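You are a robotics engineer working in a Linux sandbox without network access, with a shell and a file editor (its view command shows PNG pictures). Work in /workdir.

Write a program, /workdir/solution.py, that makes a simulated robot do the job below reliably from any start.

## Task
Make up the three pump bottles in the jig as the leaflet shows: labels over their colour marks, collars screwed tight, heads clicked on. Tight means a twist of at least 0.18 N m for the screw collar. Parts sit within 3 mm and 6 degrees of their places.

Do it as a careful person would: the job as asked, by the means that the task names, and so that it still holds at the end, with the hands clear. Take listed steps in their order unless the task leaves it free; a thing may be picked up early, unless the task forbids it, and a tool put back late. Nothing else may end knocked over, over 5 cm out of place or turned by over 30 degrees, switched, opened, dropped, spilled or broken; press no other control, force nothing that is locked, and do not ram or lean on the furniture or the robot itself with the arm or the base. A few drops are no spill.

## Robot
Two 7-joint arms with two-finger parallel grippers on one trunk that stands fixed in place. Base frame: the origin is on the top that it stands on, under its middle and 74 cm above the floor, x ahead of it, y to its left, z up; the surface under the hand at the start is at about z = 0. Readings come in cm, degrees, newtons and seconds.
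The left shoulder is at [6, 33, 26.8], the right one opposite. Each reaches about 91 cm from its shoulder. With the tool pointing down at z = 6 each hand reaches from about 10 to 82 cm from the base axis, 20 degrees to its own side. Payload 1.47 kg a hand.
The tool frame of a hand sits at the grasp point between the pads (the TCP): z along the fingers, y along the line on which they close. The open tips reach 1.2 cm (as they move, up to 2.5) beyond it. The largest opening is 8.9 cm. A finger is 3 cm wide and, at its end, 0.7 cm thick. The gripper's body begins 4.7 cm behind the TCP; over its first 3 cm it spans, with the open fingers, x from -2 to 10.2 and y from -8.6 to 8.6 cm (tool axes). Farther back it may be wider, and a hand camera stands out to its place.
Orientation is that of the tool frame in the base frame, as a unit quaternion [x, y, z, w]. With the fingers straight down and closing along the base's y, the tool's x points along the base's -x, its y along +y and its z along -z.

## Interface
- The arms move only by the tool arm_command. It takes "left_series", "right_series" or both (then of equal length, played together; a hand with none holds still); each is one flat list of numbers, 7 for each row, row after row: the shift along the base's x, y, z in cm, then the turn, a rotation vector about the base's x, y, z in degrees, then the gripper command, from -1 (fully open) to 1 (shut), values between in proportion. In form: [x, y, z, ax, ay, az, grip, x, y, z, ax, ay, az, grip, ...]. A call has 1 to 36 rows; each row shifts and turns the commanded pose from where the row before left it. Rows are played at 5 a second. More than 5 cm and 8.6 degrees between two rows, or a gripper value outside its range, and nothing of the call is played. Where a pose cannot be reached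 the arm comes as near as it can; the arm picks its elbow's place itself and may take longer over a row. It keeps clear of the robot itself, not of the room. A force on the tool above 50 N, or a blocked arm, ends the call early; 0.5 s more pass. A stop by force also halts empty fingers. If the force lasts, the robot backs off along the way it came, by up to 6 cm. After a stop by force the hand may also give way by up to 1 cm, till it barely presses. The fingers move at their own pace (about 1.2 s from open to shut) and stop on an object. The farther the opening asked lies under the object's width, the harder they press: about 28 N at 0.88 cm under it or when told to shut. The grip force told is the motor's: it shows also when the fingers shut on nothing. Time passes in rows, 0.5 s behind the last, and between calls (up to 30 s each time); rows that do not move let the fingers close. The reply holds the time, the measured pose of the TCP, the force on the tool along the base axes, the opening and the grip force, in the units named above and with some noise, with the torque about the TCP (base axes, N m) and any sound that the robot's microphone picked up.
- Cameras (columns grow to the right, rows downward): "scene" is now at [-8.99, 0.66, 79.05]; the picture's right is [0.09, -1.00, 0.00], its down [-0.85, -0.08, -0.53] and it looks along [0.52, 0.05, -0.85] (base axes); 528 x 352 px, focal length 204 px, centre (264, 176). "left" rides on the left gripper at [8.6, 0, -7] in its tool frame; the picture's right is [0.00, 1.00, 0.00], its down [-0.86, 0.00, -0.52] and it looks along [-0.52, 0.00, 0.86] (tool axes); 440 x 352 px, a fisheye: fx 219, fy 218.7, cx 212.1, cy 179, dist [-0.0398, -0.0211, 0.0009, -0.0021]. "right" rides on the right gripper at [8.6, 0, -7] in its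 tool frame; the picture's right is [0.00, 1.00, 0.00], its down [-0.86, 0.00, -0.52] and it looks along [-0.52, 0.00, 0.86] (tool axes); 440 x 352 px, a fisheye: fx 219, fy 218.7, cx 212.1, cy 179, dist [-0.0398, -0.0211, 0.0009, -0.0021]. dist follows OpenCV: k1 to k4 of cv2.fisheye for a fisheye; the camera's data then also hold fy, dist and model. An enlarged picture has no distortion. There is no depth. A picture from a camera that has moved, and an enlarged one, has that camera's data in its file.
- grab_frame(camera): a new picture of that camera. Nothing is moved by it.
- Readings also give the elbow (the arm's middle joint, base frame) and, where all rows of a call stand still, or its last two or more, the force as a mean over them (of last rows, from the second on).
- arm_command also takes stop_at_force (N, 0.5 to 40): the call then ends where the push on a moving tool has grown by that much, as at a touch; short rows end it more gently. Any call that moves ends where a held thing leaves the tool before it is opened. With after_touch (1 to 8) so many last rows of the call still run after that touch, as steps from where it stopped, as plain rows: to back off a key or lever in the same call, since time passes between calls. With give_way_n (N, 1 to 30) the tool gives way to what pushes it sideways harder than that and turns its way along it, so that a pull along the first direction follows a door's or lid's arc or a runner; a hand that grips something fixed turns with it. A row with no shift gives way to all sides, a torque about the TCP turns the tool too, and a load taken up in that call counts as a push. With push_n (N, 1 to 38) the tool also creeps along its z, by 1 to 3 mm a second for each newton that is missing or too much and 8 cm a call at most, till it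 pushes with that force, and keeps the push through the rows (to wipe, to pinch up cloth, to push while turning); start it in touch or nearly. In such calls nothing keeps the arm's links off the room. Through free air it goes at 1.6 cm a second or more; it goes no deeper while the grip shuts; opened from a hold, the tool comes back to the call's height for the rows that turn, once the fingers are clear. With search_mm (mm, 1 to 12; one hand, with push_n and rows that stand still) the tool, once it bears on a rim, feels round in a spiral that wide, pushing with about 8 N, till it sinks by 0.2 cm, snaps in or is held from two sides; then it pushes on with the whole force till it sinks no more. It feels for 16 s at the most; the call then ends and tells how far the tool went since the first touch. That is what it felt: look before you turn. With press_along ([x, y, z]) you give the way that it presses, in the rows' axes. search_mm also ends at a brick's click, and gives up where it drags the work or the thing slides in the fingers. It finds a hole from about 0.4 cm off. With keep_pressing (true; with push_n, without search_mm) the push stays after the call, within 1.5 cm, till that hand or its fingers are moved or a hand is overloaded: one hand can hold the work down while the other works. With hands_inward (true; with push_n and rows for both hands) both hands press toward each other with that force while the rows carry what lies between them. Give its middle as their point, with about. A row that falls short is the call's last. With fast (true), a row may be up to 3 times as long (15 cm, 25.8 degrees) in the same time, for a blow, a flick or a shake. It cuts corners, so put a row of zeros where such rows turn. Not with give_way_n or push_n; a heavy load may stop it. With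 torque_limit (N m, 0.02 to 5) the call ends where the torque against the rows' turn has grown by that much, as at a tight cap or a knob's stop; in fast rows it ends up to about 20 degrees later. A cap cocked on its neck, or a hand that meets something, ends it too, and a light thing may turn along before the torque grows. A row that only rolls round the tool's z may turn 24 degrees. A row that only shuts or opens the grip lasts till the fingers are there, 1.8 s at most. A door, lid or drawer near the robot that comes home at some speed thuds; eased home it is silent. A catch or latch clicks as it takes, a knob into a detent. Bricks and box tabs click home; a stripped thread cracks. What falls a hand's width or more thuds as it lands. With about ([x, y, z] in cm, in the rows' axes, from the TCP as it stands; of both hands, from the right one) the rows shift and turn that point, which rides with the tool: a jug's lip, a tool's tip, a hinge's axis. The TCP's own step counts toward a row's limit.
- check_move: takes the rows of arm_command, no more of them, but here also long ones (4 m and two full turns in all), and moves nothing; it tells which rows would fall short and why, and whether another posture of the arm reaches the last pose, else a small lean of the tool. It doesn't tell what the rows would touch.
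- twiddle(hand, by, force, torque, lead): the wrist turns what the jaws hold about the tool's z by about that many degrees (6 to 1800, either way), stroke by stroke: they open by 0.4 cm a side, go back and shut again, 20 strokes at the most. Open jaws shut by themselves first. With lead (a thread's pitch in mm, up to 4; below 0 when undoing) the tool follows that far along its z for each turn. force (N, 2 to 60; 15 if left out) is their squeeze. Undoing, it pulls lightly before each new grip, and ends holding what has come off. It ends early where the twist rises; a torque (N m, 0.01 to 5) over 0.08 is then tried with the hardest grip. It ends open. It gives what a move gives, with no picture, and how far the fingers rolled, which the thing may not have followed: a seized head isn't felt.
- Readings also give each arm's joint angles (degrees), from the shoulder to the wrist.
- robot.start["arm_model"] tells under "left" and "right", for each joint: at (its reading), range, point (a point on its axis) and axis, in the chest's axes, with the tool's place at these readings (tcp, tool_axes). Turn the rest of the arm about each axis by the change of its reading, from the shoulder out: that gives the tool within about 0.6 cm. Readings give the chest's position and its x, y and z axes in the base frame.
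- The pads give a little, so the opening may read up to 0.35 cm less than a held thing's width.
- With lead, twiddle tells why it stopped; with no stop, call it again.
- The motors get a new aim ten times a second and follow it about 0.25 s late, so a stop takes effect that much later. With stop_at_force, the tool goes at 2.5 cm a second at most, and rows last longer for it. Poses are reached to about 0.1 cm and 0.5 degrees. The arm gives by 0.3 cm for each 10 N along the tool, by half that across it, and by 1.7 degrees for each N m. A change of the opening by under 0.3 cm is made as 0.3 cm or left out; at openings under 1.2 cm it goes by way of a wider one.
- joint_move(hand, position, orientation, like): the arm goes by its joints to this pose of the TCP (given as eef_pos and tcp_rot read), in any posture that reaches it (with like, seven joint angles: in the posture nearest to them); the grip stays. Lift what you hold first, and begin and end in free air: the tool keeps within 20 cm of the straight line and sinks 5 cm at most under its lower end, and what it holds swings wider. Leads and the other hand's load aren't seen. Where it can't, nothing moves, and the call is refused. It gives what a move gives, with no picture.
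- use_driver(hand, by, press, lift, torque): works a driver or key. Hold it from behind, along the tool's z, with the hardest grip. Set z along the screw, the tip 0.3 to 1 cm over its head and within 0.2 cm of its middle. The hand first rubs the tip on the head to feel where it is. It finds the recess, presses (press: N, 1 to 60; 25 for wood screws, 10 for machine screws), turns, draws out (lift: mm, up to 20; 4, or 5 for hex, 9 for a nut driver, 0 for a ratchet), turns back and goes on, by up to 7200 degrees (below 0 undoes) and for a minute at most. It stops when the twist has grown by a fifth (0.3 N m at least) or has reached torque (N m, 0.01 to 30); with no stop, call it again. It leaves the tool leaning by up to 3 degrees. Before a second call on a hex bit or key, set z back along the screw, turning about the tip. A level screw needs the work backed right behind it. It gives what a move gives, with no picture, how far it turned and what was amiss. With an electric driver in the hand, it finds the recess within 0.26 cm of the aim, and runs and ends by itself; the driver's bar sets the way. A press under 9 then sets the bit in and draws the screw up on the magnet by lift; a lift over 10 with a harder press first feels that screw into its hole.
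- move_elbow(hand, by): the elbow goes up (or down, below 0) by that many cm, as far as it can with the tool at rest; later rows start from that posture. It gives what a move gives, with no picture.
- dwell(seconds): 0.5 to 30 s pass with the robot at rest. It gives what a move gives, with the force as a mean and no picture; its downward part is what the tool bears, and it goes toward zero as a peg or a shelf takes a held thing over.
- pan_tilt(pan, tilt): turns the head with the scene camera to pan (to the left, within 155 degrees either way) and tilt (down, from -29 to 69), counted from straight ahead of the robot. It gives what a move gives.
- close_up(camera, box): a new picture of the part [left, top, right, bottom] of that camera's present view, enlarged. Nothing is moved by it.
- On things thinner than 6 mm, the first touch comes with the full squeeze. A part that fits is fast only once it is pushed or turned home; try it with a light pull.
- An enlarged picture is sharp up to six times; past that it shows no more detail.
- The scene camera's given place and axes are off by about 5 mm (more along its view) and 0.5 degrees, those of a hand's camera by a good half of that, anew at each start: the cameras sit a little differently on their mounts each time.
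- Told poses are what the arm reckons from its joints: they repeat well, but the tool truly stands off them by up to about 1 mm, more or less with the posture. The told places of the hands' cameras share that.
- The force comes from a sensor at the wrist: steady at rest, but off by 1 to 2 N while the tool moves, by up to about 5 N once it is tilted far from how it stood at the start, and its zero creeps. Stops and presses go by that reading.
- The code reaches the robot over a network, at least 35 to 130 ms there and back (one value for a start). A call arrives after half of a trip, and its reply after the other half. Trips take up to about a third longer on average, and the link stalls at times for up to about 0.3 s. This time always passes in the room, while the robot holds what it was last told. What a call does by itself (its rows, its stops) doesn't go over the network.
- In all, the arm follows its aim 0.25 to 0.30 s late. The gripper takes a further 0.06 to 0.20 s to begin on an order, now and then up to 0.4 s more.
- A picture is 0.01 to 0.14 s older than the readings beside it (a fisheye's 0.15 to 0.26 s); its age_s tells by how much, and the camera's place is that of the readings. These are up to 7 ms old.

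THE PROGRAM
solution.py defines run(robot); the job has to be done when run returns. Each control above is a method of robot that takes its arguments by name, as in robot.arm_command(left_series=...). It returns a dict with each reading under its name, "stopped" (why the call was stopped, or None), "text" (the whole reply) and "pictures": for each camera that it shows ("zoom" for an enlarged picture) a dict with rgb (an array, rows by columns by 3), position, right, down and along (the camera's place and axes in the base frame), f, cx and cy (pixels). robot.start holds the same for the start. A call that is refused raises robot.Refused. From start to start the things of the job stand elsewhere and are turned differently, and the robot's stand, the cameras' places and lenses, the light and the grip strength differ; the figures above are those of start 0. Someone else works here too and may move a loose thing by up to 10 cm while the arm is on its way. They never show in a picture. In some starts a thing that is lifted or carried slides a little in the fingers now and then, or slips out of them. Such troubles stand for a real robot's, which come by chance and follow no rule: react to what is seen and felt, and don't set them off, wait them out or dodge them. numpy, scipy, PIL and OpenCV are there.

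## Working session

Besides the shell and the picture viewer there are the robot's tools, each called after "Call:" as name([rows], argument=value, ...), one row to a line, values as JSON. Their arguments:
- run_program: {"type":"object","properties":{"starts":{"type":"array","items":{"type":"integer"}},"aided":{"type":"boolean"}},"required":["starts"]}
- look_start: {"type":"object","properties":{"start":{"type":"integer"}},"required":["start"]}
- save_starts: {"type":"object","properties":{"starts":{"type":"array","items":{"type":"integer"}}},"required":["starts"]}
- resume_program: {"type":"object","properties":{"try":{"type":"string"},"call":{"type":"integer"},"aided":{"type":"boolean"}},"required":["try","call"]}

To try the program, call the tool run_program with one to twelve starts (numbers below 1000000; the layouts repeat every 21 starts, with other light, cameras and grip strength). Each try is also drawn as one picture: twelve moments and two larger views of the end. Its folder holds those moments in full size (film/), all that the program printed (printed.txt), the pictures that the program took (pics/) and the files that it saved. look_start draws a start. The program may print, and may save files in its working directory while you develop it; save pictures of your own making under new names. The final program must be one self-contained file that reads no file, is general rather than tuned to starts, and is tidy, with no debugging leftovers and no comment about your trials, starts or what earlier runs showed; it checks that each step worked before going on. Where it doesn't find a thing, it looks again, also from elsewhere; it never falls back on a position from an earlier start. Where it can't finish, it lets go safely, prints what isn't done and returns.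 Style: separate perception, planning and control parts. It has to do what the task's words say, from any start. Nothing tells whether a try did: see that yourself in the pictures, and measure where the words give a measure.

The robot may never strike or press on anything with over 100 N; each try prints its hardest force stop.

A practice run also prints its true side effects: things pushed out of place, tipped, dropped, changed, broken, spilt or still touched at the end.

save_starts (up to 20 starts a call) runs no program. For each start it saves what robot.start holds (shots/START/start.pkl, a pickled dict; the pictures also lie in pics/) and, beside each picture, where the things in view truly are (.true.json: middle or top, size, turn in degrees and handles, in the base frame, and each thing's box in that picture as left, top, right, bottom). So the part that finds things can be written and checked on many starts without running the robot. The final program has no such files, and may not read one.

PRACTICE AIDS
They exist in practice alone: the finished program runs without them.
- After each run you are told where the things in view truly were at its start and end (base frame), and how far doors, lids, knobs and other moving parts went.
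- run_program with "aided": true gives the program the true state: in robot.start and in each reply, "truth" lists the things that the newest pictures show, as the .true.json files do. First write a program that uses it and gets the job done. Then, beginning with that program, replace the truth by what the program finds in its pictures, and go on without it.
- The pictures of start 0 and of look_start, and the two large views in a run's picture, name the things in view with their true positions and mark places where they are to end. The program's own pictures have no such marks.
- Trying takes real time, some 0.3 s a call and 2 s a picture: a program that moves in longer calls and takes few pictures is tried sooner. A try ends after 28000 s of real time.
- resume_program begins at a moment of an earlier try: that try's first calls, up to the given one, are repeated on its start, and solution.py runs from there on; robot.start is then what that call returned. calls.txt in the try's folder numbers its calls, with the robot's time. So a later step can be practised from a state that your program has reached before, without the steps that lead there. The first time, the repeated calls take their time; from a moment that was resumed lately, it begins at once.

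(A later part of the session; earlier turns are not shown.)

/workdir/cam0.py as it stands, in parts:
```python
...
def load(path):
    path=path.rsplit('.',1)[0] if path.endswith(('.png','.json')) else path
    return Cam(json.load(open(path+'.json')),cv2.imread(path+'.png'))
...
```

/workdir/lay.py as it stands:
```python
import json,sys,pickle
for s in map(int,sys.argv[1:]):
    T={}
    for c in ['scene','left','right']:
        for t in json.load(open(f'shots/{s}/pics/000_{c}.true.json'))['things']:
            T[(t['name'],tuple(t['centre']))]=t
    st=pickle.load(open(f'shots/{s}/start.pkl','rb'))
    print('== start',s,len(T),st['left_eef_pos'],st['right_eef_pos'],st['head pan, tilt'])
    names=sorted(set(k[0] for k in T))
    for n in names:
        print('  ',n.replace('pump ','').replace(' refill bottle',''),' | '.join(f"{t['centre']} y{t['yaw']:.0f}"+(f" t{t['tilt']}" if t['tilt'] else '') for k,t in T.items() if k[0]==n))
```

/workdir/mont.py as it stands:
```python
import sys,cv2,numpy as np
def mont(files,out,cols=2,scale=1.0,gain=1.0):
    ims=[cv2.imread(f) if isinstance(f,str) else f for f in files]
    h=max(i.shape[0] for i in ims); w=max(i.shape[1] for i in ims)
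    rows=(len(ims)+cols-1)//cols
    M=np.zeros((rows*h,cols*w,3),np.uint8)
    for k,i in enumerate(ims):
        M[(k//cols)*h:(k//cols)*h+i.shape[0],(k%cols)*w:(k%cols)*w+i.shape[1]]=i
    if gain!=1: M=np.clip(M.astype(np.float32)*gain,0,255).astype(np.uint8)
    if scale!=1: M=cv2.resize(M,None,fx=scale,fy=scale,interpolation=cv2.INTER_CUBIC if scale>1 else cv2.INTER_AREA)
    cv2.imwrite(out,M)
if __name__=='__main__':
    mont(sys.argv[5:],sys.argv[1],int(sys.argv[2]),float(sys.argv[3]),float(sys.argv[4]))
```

```bash
cd /workdir && python3 lay.py $(seq 0 19) | cut -c1-260; cat shots/0/pics/000_scene.true.json | head -60
```

```text
== start 0 15 [35.4, 16.72, 32.61] [43.23, -16.62, 30.33] [5.4, 58.3]
   blue [42.9, -20.0, 6.3] y77
   bottle jig [39.0, 4.5, 3.1] y-90
   green [39.2, 36.2, 6.3] y52
   pink [30.7, 2.8, 6.3] y91
   bottle leaflet [63.6, 5.2, 13.3] y-90
   head [25.7, 11.5, 2.2] y42 | [22.2, -1.6, 2.2] y-37 | [34.2, -31.1, 2.2] y-35
   insert [46.0, 37.5, 7.7] y-90 | [46.0, 31.5, 7.7] y-90 | [46.0, 25.5, 7.7] y-90
   kit board [37.0, 4.5, 5.2] y-90
   screw collar [35.3, -15.2, 1.8] y165 | [25.4, -13.8, 1.8] y-81 | [43.7, -33.1, 1.6] y171 t31
== start 1 15 [39.0, -3.42, 31.86] [34.57, -44.56, 34.57] [-19.1, 59.0]
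   blue [42.6, -35.5, 6.3] y158
   bottle jig [39.0, -15.5, 3.1] y-90
   green [24.8, -2.3, 6.3] y141
   pink [26.8, 7.2, 6.3] y-46
   bottle leaflet [64.6, -12.7, 13.3] y-90
   head [20.7, -54.0, 1.3] y-154 | [32.8, -39.0, 2.2] y117 | [49.5, -29.9, 2.2] y70
   insert [46.0, 17.5, 7.7] y-90 | [46.0, 11.5, 7.7] y-90 | [46.0, 5.5, 7.7] y-90
   kit board [37.0, -15.5, 5.2] y-90
   screw collar [21.5, -37.3, 1.6] y151 t35 | [46.2, -49.2, 1.8] y-42 | [36.1, -53.6, 1.4] y162 t21
== start 2 15 [38.35, 8.05, 31.49] [38.88, -25.07, 28.56] [-12.1, 57.9]
   blue [49.3, -46.7, 6.3] y162
   bottle jig [39.0, -15.5, 3.1] y-90
   green [37.9, 6.9, 6.3] y75
   pink [26.7, 29.5, 2.8] y3 t90
   bottle leaflet [64.0, -15.5, 13.3] y-90
   head [25.4, -16.2, 2.2] y129 | [48.4, -25.9, 2.2] y-49 | [25.8, -50.7, 2.2] y43
   insert [46.0, 17.5, 7.7] y-90 | [46.0, 11.5, 7.7] y-90 | [46.0, 5.5, 7.7] y-90
   kit board [37.0, -15.5, 5.2] y-90
   screw collar [49.5, -15.7, 1.8] y-145 | [38.0, -38.1, 1.8] y165 | [24.7, -40.6, 1.8] y-175
== start 3 15 [36.58, 13.95, 31.42] [37.26, -11.93, 36.4] [5.4, 61.5]
   blue [25.3, 1.1, 6.3] y-65
   bottle jig [34.0, -0.5, 3.1] y-90
   green [24.0, 45.4, 2.8] y-178 t90
   pink [21.4, 21.5, 6.3] y-141
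   bottle leaflet [59.0, -2.9, 13.3] y-88
   head [17.2, 7.6, 2.2] y-46 | [21.7, -7.3, 2.2] y141 | [32.2, -29.7, 2.2] y-154
   insert [41.0, 32.5, 7.7] y-90 | [41.0, 26.5, 7.7] y-90 | [41.0, 20.5, 7.7] y-90
   kit board [32.0, -0.5, 5.2] y-90
   screw collar [41.5, -31.7, 1.8] y143 | [44.4, 0.0, 1.8] y52 | [33.4, -38.3, 1.5] y96 t26
== start 4 15 [38.64, 6.34, 31.32] [49.2, -34.09, 26.52] [2.4, 61.5]
   blue [45.5, -37.8, 6.3] y79
   bottle jig [39.0, -5.5, 3.1] y-90
   green [49.6, 39.0, 2.2] y-20 t90
   pink [34.0, 12.3, 6.3] y-150
   bottle leaflet [64.2, -5.2, 13.3] y-91
   head [15.7, -4.9, 1.3] y47 t180 | [24.4, -36.4, 2.2] y-10 | [37.9, -31.3, 2.2] y-139
   insert [46.0, 27.5, 7.7] y-90 | [46.0, 21.5, 7.7] y-90 | [46.0, 15.5, 7.7] y-90
   kit board [37.0, -5.5, 5.2] y-90
   screw collar [35.8, -43.5, 1.5] y-79 t23 | [26.4, -14.5, 1.8] y55 | [52.9, -30.4, 1.5] y-73 t25
== start 5 15 [46.23, -1.88, 33.43] [38.26, -40.95, 33.66] [-22.5, 57.6]
   blue [45.0, -39.5, 6.3] y-50
   bottle jig [34.0, -20.5, 3.1] y-90
   green [43.7, 24.1, 2.2] y24 t90
   pink [22.0, -9.7, 6.3] y-7
   bottle leaflet [59.5, -21.4, 13.3] y-89
   head [46.2, -24.6, 2.2] y166 | [39.0, -51.9, 2.2] y7 | [18.7, -56.1, 2.2] y55
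   insert [41.0, 12.5, 7.7] y-90 | [41.0, 6.5, 7.7] y-90 | [41.0, 0.5, 7.7] y-90
   kit board [32.0, -20.5, 5.2] y-90
   screw collar [43.3, -18.3, 1.8] y172 | [38.5, -39.5, 1.8] y-10 | [16.0, -41.5, 1.5] y-143 t23
== start 6 15 [36.99, 12.93, 32.03] [39.72, -23.71, 28.18] [8.5, 59.1]
   blue [36.8, -13.8, 6.3] y87
   bottle jig [39.0, 4.5, 3.1] y-90
   green [41.1, 36.3, 6.3] y88
   pink [29.5, 16.7, 6.3] y-113
   bottle leaflet [64.3, -0.9, 13.3] y-92
   head [31.0, -29.1, 2.2] y-31 | [40.3, -34.7, 1.3] y-85 | [20.2, 0.9, 1.3] y-146
   insert [46.0, 37.5, 7.7] y-90 | [46.0, 31.5, 7.7] y-90 | [46.0, 25.5, 7.7] y-90
   kit board [37.0, 4.5, 5.2] y-90
   screw collar [49.6, -28.4, 1.8] y-170 | [28.5, 0.2, 1.8] y-6 | [48.4, -33.8, 1.4] y-124 t20
== start 7 15 [46.19, 2.8, 31.71] [33.24, -32.17, 36.43] [-9.9, 57.4]
   blue [44.0, -41.3, 6.3] y21
   bottle jig [39.0, -15.5, 3.1] y-90
   green [36.4, 19.3, 6.3] y151
   pink [29.9, -6.8, 6.3] y-121
   bottle leaflet [64.1, -14.6, 13.3] y-92
   head [35.6, -43.1, 2.2] y-58 | [30.2, -16.2, 2.2] y-30 | [26.6, -41.4, 2.2] y43
   insert [46.0, 17.5, 7.7] y-90 | [46.0, 11.5, 7.7] y-90 | [46.0, 5.5, 7.7] y-90
   kit board [37.0, -15.5, 5.2] y-90
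   screw collar [42.1, -47.6, 1.8] y-2 | [34.3, -53.6, 1.4] y168 t22 | [49.0, -22.8, 1.8] y149
== start 8 15 [45.56, -8.12, 26.36] [43.4, -47.25, 35.2] [-11.8, 59.4]
   blue [47.8, -19.3, 6.3] y-149
   bottle jig [39.0, -15.5, 3.1] y-90
   green [28.5, -11.2, 6.3] y83
   pink [27.2, -0.7, 6.3] y20
   bottle leaflet [64.1, -12.8, 13.3] y-91
   head [44.8, -37.9, 2.2] y-125 | [41.0, -53.9, 1.3] y-95 | [15.4, -27.1, 1.3] y95 t180
   insert [46.0, 17.5, 7.7] y-90 | [46.0, 11.5, 7.7] y-90 | [46.0, 5.5, 7.7] y-90
   kit board [37.0, -15.5, 5.2] y-90
   screw collar [47.4, -45.1, 1.8] y53 | [23.2, -41.0, 1.8] y59 | [29.7, -43.8, 1.8] y-55
== start 9 15 [38.96, 4.15, 31.19] [42.6, -33.69, 29.12] [-4.0, 59.2]
   blue [39.3, -30.6, 6.3] y67
   bottle jig [39.0, -5.5, 3.1] y-90
   green [37.6, 14.0, 6.3] y86
   pink [38.8, 21.7, 6.3] y89
   bottle leaflet [64.6, -4.5, 13.3] y-90
   head [24.4, -15.9, 2.2] y67 | [47.4, -36.6, 2.2] y-4 | [27.7, -33.0, 2.2] y105
   insert [46.0, 27.5, 7.7] y-90 | [46.0, 21.5, 7.7] y-90 | [46.0, 15.5, 7.7] y-90
   kit board [37.0, -5.5, 5.2] y-90
   screw collar [26.5, -41.1, 1.8] y90 | [41.1, -41.9, 1.8] y-152 | [30.5, -18.8, 1.8] y-30
== start 10 15 [41.83, 48.56, 28.01] [52.42, -0.67, 27.95] [2.0, 59.5]
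   blue [49.4, -23.7, 6.3] y154
   bottle jig [39.0, 4.5, 3.1] y-90
   green [40.0, 33.2, 6.3] y95
   pink [24.6, 33.3, 6.3] y64
   bottle leaflet [64.1, 2.6, 13.3] y-88
   head [37.1, -14.7, 2.2] y125 | [24.1, -11.7, 2.2] y-12 | [39.2, -33.1, 1.3] y168
   insert [46.0, 37.5, 7.7] y-90 | [46.0, 31.5, 7.7] y-90 | [46.0, 25.5, 7.7] y-90
   kit board [37.0, 4.5, 5.2] y-90
   screw collar [20.9, 9.6, 1.4] y72 t21 | [43.6, -14.3, 1.8] y62 | [21.3, -1.8, 1.6] y109 t28
== start 11 15 [37.94, 26.4, 31.53] [38.61, -6.68, 33.78] [10.3, 57.3]
   blue [29.1, 7.2, 6.3] y-121
   bottle jig [39.0, 4.5, 3.1] y-90
   green [26.8, 49.1, 2.2] y-14 t90
   pink [40.6, 49.0, 2.2] y-4 t90
   bottle leaflet [64.0, 4.5, 13.3] y-90
   head [49.3, 0.0, 2.2] y-63 | [25.5, -2.1, 2.2] y-85 | [30.6, -13.6, 2.2] y60
   insert [46.0, 37.5, 7.7] y-90 | [46.0, 31.5, 7.7] y-90 | [46.0, 25.5, 7.7] y-90
   kit board [37.0, 4.5, 5.2] y-90
   screw collar [39.3, -33.5, 1.4] y133 t23 | [38.6, -25.4, 1.8] y-124 | [50.5, -6.8, 1.8] y-94
== start 12 15 [43.04, 17.0, 27.97] [40.05, -23.15, 30.92] [6.4, 60.4]
   blue [40.3, -29.1, 6.3] y108
   bottle jig [39.0, -5.5, 3.1] y-90
   green [39.8, 40.4, 2.2] y5 t90
   pink [31.5, 31.0, 6.3] y-117
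   bottle leaflet [63.8, -3.3, 13.3] y-89
   head [20.9, -25.7, 1.3] y171 | [49.1, -41.2, 2.2] y94 | [32.8, -35.4, 2.2] y-142
   insert [46.0, 27.5, 7.7] y-90 | [46.0, 21.5, 7.7] y-90 | [46.0, 15.5, 7.7] y-90
   kit board [37.0, -5.5, 5.2] y-90
   screw collar [22.3, -13.3, 1.8] y28 | [25.3, -5.1, 1.8] y-107 | [52.8, -30.8, 1.5] y45 t26
== start 13 15 [36.07, 15.27, 35.68] [37.37, -11.75, 35.0] [-10.4, 59.7]
   blue [49.9, -10.6, 6.3] y-32
   bottle jig [39.0, -5.5, 3.1] y-90
   green [23.6, 23.6, 6.3] y-37
   pink [59.2, 23.4, 2.2] y-120 t90
   bottle leaflet [64.0, -5.5, 13.3] y-90
   head [32.9, -47.2, 1.3] y160 t180 | [45.0, -35.0, 2.2] y-148 | [26.2, -34.9, 2.2] y-103
   insert [46.0, 27.5, 7.7] y-90 | [46.0, 21.5, 7.7] y-90 | [46.0, 15.5, 7.7] y-90
   kit board [37.0, -5.5, 5.2] y-90
   screw collar [49.1, 1.9, 1.8] y-30 | [49.1, -17.7, 1.8] y-14 | [25.8, -5.5, 1.8] y-2
== start 14 15 [36.66, 13.87, 31.61] [42.06, -19.29, 27.56] [-3.8, 62.6]
   blue [25.3, -49.7, 2.2] y5 t90
   bottle jig [39.0, -5.5, 3.1] y-90
   green [38.4, 38.1, 2.2] y-30 t90
   pink [15.1, 2.0, 2.2] y73 t90
   bottle leaflet [64.0, -5.3, 13.3] y-90
   head [41.4, -38.8, 2.2] y167 | [39.4, -25.0, 2.2] y0 | [36.6, -31.5, 2.2] y126
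   insert [46.0, 27.5, 7.7] y-90 | [46.0, 21.5, 7.7] y-90 | [46.0, 15.5, 7.7] y-90
   kit board [37.0, -5.5, 5.2] y-90
   screw collar [49.1, -9.5, 1.8] y-133 | [29.3, -9.4, 1.8] y144 | [30.2, -17.3, 1.8] y-54
== start 15 15 [40.56, 22.24, 31.94] [45.4, -9.08, 27.26] [-10.7, 62.5]
   blue [42.1, -37.2, 6.3] y100
   bottle jig [34.0, -0.5, 3.1] y-90
   green [18.6, 26.2, 6.3] y-70
   pink [20.6, 14.0, 6.3] y115
   bottle leaflet [58.9, -0.2, 13.3] y-90
   head [23.0, 0.5, 2.2] y-93 | [18.6, -5.6, 2.2] y-179 | [23.2, -39.4, 1.3] y-108
   insert [41.0, 32.5, 7.7] y-90 | [41.0, 26.5, 7.7] y-90 | [41.0, 20.5, 7.7] y-90
   kit board [32.0, -0.5, 5.2] y-90
   screw collar [42.0, -5.4, 1.8] y168 | [43.6, -19.5, 1.8] y25 | [17.3, -13.1, 1.8] y-161
== start 16 15 [38.35, 7.93, 34.39] [39.09, -24.88, 31.94] [-2.9, 58.6]
   blue [29.9, -9.2, 6.3] y39
   bottle jig [39.0, -5.5, 3.1] y-90
   green [28.3, 38.3, 2.2] y11 t90
   pink [37.6, 13.6, 6.3] y17
   bottle leaflet [64.8, 1.2, 13.3] y-90
   head [39.9, -35.4, 2.2] y-109 | [21.6, -44.6, 1.3] y102 | [47.5, -34.0, 2.2] y151
   insert [46.0, 27.5, 7.7] y-90 | [46.0, 21.5, 7.7] y-90 | [46.0, 15.5, 7.7] y-90
   kit board [37.0, -5.5, 5.2] y-90
   screw collar [49.7, -9.6, 1.8] y-108 | [50.2, -15.5, 1.8] y-30 | [36.1, -40.9, 1.8] y25
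== start 17 15 [37.6, 10.88, 30.63] [47.74, -34.65, 27.04] [-9.0, 61.0]
   blue [29.4, -12.9, 6.3] y50
   bottle jig [39.0, -5.5, 3.1] y-90
   green [23.7, 23.3, 6.3] y89
   pink [25.2, 6.2, 6.3] y177
   bottle leaflet [64.1, -6.4, 13.3] y-88
   head [49.6, -7.9, 2.2] y-106 | [46.8, -14.5, 2.2] y-179 | [44.6, -25.3, 2.2] y19
   insert [46.0, 27.5, 7.7] y-90 | [46.0, 21.5, 7.7] y-90 | [46.0, 15.5, 7.7] y-90
   kit board [37.0, -5.5, 5.2] y-90
   screw collar [48.5, -34.6, 1.8] y-27 | [24.1, -39.4, 1.8] y177 | [42.6, -34.4, 1.8] y-155
== start 18 15 [40.21, 22.93, 26.4] [38.23, -8.77, 31.9] [9.5, 57.8]
   blue [43.8, -24.0, 6.3] y104
   bottle jig [39.0, 4.5, 3.1] y-90
   green [37.7, 38.8, 6.3] y74
   pink [24.2, 3.2, 6.3] y-56
   bottle leaflet [64.4, 1.1, 13.3] y-89
   head [29.7, -20.7, 2.2] y-3 | [46.5, -33.6, 1.0] y23 t90 | [50.0, -10.7, 2.2] y32
   insert [46.0, 37.5, 7.7] y-90 | [46.0, 31.5, 7.7] y-90 | [46.0, 25.5, 7.7] y-90
   kit board [37.0, 4.5, 5.2] y-90
   screw collar [50.8, 15.3, 1.8] y100 | [35.0, -30.9, 1.8] y114 | [29.5, -11.1, 1.8] y106
== start 19 15 [39.28, 24.37, 27.12] [37.79, -10.24, 31.78] [-5.9, 60.2]
   blue [45.2, -38.0, 6.3] y-87
   bottle jig [39.0, -5.5, 3.1] y-90
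   green [60.1, 23.2, 2.2] y122 t90
   pink [25.3, 15.0, 6.3] y-64
   bottle leaflet [63.8, -6.3, 13.3] y-90
   head [31.5, -39.7, 2.2] y-67 | [47.5, -25.4, 2.2] y-177 | [15.7, -5.1, 1.3] y131 t180
   insert [46.0, 27.5, 7.7] y-90 | [46.0, 21.5, 7.7] y-90 | [46.0, 15.5, 7.7] y-90
   kit board [37.0, -5.5, 5.2] y-90
   screw collar [25.4, 6.1, 1.8] y40 | [42.5, -32.5, 1.8] y-88 | [48.1, -12.2, 1.8] y56
{"time_s": 0.0, "things": [{"name": "pink refill bottle", "centre": [30.7, 2.8, 6.3], "size": [4.4, 4.4, 10.8], "yaw": 91.0, "tilt": 0, "foot_top_z": [0.9, 11.7], "box": [263, 177, 274, 197]}, {"name": "pump insert", "centre": [46.0, 37.5, 7.7], "size": [2.3, 2.3, 12.4], "yaw": -90.0, "tilt": 0, "foot_top_z": [1.5, 13.9], "box": [189, 139, 198, 157]}, {"name": "green refill bottle", "centre": [39.2, 36.2, 6.3], "size": [4.4, 4.4, 10.8], "yaw": 52.0, "tilt": 0, "foot_top_z": [0.9, 11.7], "box": [185, 153, 203, 175]}, {"name": "pump insert", "centre": [46.0, 31.5, 7.7], "size": [2.3, 2.3, 12.4], "yaw": -90.0, "tilt": 0, "foot_top_z": [1.5, 13.9], "box": [202, 140, 210, 158]}, {"name": "blue refill bottle", "centre": [42.9, -20.0, 6.3], "size": [4.4, 4.4, 10.8], "yaw": 77.0, "tilt": 0, "foot_top_z": [0.9, 11.7], "box": [315, 156, 331, 177]}, {"name": "pump insert", "centre": [46.0, 25.5, 7.7], "size": [2.3, 2.3, 12.4], "yaw": -90.0, "tilt": 0, "foot_top_z": [1.5, 13.9], "box": [216, 141, 223, 159]}, {"name": "screw collar", "centre": [35.3, -15.2, 1.8], "size": [3.2, 3.0, 1.8], "yaw": 165.0, "tilt": 0, "foot_top_z": [0.9, 2.7], "box": [307, 181, 315, 190]}, {"name": "pump head", "centre": [25.7, 11.5, 2.2], "size": [2.6, 4.7, 2.5], "yaw": 42.0, "tilt": 0, "foot_top_z": [0.9, 3.4], "box": [240, 196, 251, 205]}, {"name": "screw collar", "centre": [25.4, -13.8, 1.8], "size": [3.2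, 3.0, 1.8], "yaw": -81.0, "tilt": 0, "foot_top_z": [0.9, 2.7], "box": [304, 202, 312, 211]}, {"name": "pump head", "centre": [22.2, -1.6, 2.2], "size": [2.6, 4.7, 2.5], "yaw": -37.0, "tilt": 0, "foot_top_z": [0.9, 3.4], "box": [272, 205, 283, 215]}, {"name": "screw collar", "centre": [43.7, -33.1, 1.6], "size": [3.2, 3.0, 1.8], "yaw": 171.0, "tilt": 31, "foot_top_z": [-0.1, 3.3], "box": [347, 169, 355, 177]}, {"name": "pump head", "centre": [34.2, -31.1, 2.2], "size": [2.6, 4.7, 2.5], "yaw": -35.0, "tilt": 0, "foot_top_z": [0.9, 3.4], "box": [344, 185, 355, 193]}, {"name": "bottle jig", "centre": [39.0, 4.5, 3.1], "size": [27.0, 9.0, 4.4], "yaw": -90.0, "tilt": 0, "foot_top_z": [0.9, 5.3], "box": [233, 160, 298, 187]}, {"name": "pump kit board", "centre": [37.0, 4.5, 5.2], "size": [74.0, 30.0, 10.3], "yaw": -90.0, "tilt": 0, "foot_top_z": [0.0, 10.3], "box": [173, 141, 355, 220]}, {"name": "pump bottle leaflet", "centre": [63.6, 5.2, 13.3], "size": [42.0, 19.3, 26.5], "yaw": -90.0, "tilt": 0, "foot_top_z": [0.0, 26.5], "box": [224, 81, 321, 153]}]}
```

View /workdir/start0/pics/000_scene.png

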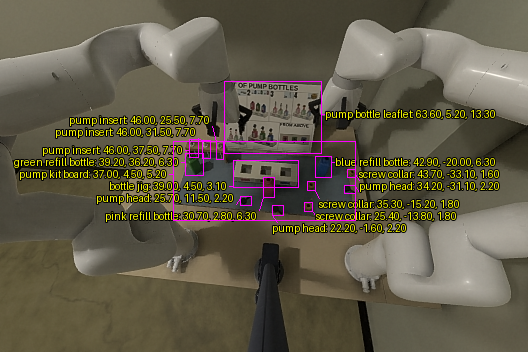

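```bash
cd /workdir && ls runs/005_start0 runs/006_start0 runs/007_start5 runs/008_start17 runs/008_start17/pics | head -150; python3 mont.py v/a.png 3 1.0 1.3 shots/{1,5,8,13,14,19}/pics/000_scene.png
```

```text
runs/005_start0:
calls.txt
film
film.png
pics
printed.txt
solution.py

runs/006_start0:
calls.txt
film
film.png
l2.pkl
l3.pkl
pics
printed.txt
r2.pkl
r3.pkl
s0.pkl
s1.pkl
s2.pkl
s3.pkl
s4.pkl
s5.pkl
s6.pkl
s7.pkl
solution.py

runs/007_start5:
calls.txt
film
film.png
h0.pkl
h1.pkl
h10.pkl
h11.pkl
h12.pkl
h13.pkl
h14.pkl
h15.pkl
h16.pkl
h17.pkl
h18.pkl
h19.pkl
h2.pkl
h20.pkl
h21.pkl
h22.pkl
h23.pkl
h24.pkl
h25.pkl
h26.pkl
h27.pkl
h28.pkl
h29.pkl
h3.pkl
h30.pkl
h31.pkl
h32.pkl
h33.pkl
h34.pkl
h35.pkl
h36.pkl
h37.pkl
h38.pkl
h39.pkl
h4.pkl
h40.pkl
h41.pkl
h42.pkl
h43.pkl
h5.pkl
h6.pkl
h7.pkl
h8.pkl
h9.pkl
pics
printed.txt
solution.py

runs/008_start17:
b0.pkl
b1.pkl
b2.pkl
b3.pkl
c0.pkl
c1.pkl
c2.pkl
calls.txt
film
film.png
i0.pkl
i1.pkl
i2.pkl
i3.pkl
i4.pkl
i5.pkl
i6.pkl
pics
printed.txt
solution.py

runs/008_start17/pics:
000_left.json
000_left.png
000_right.json
000_right.png
000_scene.json
000_scene.png
005_zoom.json
005_zoom.png
010_right.json
010_right.png
019_zoom.json
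019_zoom.png
020_right.json
020_right.png
025_zoom.json
025_zoom.png
029_zoom.json
029_zoom.png
030_left.json
030_left.png
035_zoom.json
035_zoom.png
036_zoom.json
036_zoom.png
040_zoom.json
040_zoom.png
045_zoom.json
045_zoom.png
053_zoom.json
053_zoom.png
056_zoom.json
056_zoom.png
062_zoom.json
062_zoom.png
```

View /workdir/v/a.png

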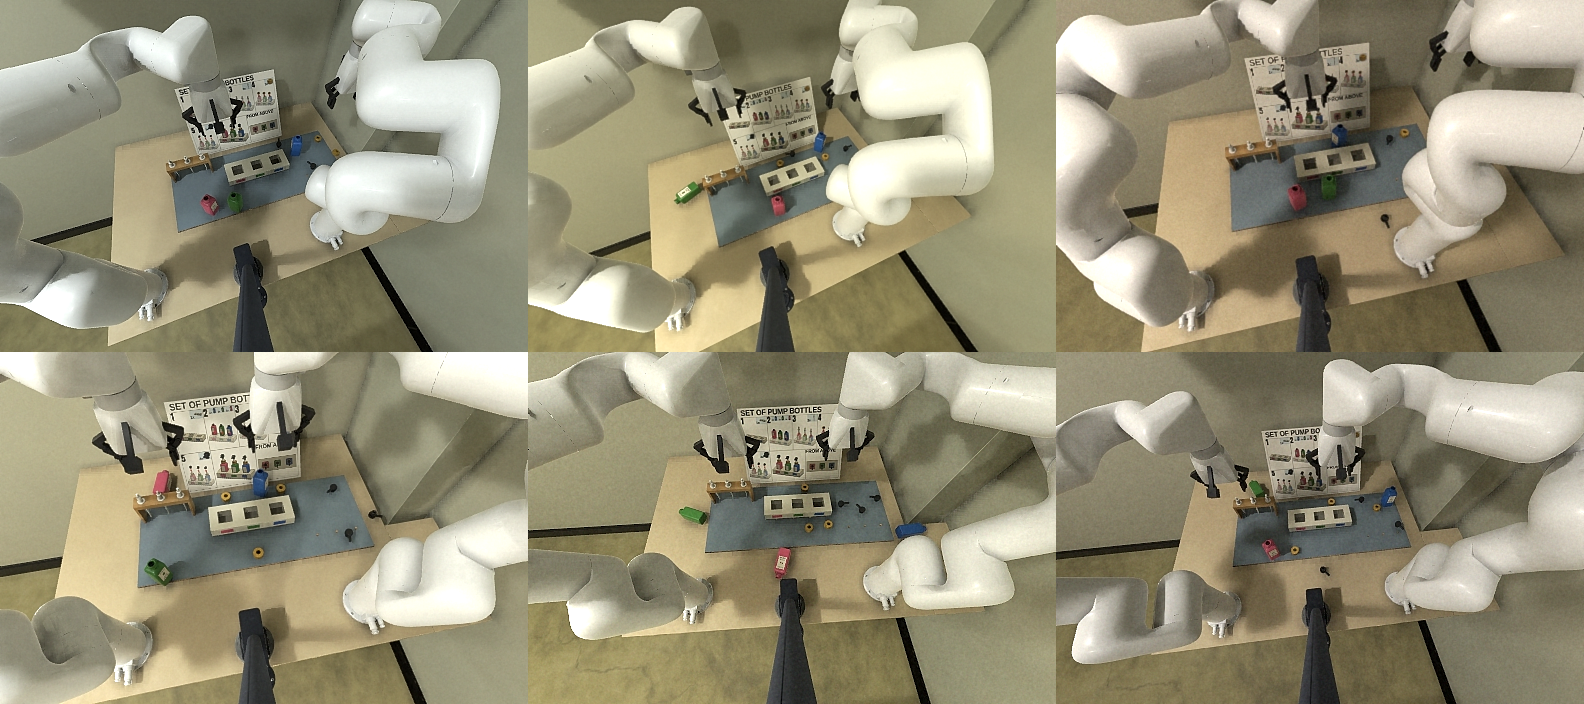

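```bash
cd /workdir && python3 - <<'E'
import pickle,numpy as np
from mont import mont
n=['008_start17/b0','008_start17/b1','008_start17/b3','008_start17/i0','008_start17/i2','008_start17/i5','008_start17/c0','008_start17/c2','009_start17/t1','010_start17/h0','010_start17/h2','010_start17/h4']
mont([np.ascontiguousarray(pickle.load(open(f'runs/{k}.pkl','rb'))['pic']['rgb'][...,::-1]) for k in n],'v/a.png',4,0.9,1.4)
E
```

```text
(no output)
```

View /workdir/v/a.png

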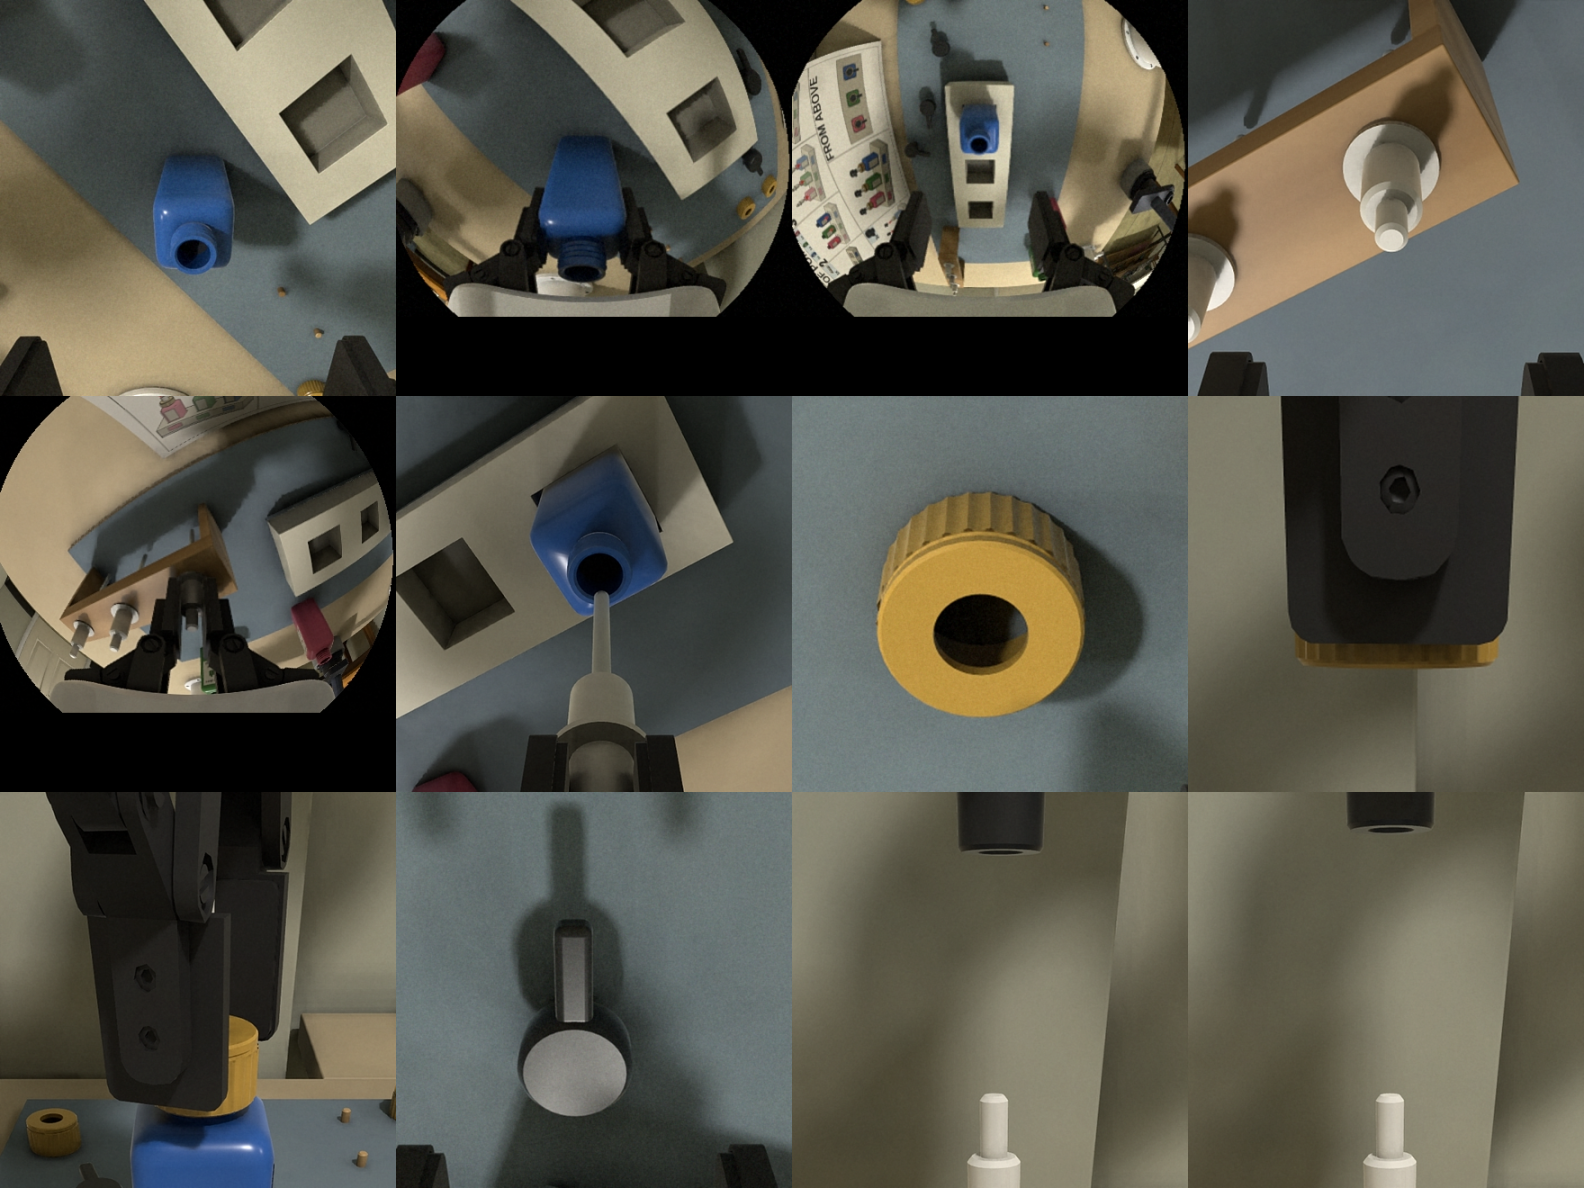

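```bash
cd /workdir && cat meas.py && python3 - <<'E'
import pickle,numpy as np
from mont import mont
n=['006_start0/s%d'%i for i in range(8)]+['006_start0/l2','006_start0/l3','006_start0/r2','006_start0/r3']
mont([np.ascontiguousarray(pickle.load(open(f'runs/{k}.pkl','rb'))['pic']['rgb'][...,::-1]) for k in n],'v/a.png',4,0.75,1.4)
E
```

```text
from ov import *
def rect(f,c0,half,plane='v',res=60,step=0.5,gain=1.7):
    d=pickle.load(open(f'runs/{f}.pkl','rb')); c=Cam(d['pic']); c0=np.array(c0,float)
    if plane=='v': u=unit(np.cross(c0-c.p,UP)); v=UP
    else: v=unit(np.r_[c.R[:2,1],0])*-1; u=np.cross(v,UP)
    a=np.arange(-half[0],half[0],1/res); b=np.arange(half[1],-half[1],-1/res); B,A=np.meshgrid(b,a,indexing='ij')
    uv=c.proj(c0+A[...,None]*u+B[...,None]*v).astype(np.float32)
    im=cv2.remap(d['pic']['rgb'][...,::-1].copy(),uv[...,0],uv[...,1],cv2.INTER_CUBIC); im=(255*(im/255.)**(1/gain)).astype(np.uint8)
    o=c0[2] if plane=='v' else 0
    for z in np.arange(math.ceil((o-half[1])/step)*step+step,o+half[1],step): y=int((o+half[1]-z)*res); im[y,::4]=(0,0,255); cv2.putText(im,f'{z:g}',(0,y),0,.35,(255,0,0))
    for z in np.arange(-half[0]+step,half[0],step): x=int((z+half[0])*res); im[::4,x]=(0,0,255); cv2.putText(im,f'{z:g}',(x,10),0,.3,(255,0,0))
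    return im
if __name__=='__main__':
  mont([rect('009_start17/a1',[39.1,-14.05,14],(2.5,4)),rect('009_start17/a0',[39.1,-14.05,9],(4,7),res=34,step=1),rect('008_start17/i3',[36,5,26],(3,7),res=34,step=1),rect('010_start17/k0',[39.1,-14.05,14],(2.5,4)),rect('010_start17/h5',[39.1,-14.05,19],(2.5,4)),
   rect('010_start17/h0',[44.6,-25.3,3.4],(2.5,4),'h'),rect('008_start17/c0',[42.6,-34.4,2.7],(2.5,4),'h'),rect('008_start17/b2',[39,-14.1,13.1],(2.5,4),'h'),rect('009_start17/c3',[33,-8.1,30],(2.5,4)),rect('010_start17/h7',[39.1,-14.05,17],(2.5,4))],'v/a.png',5)
```

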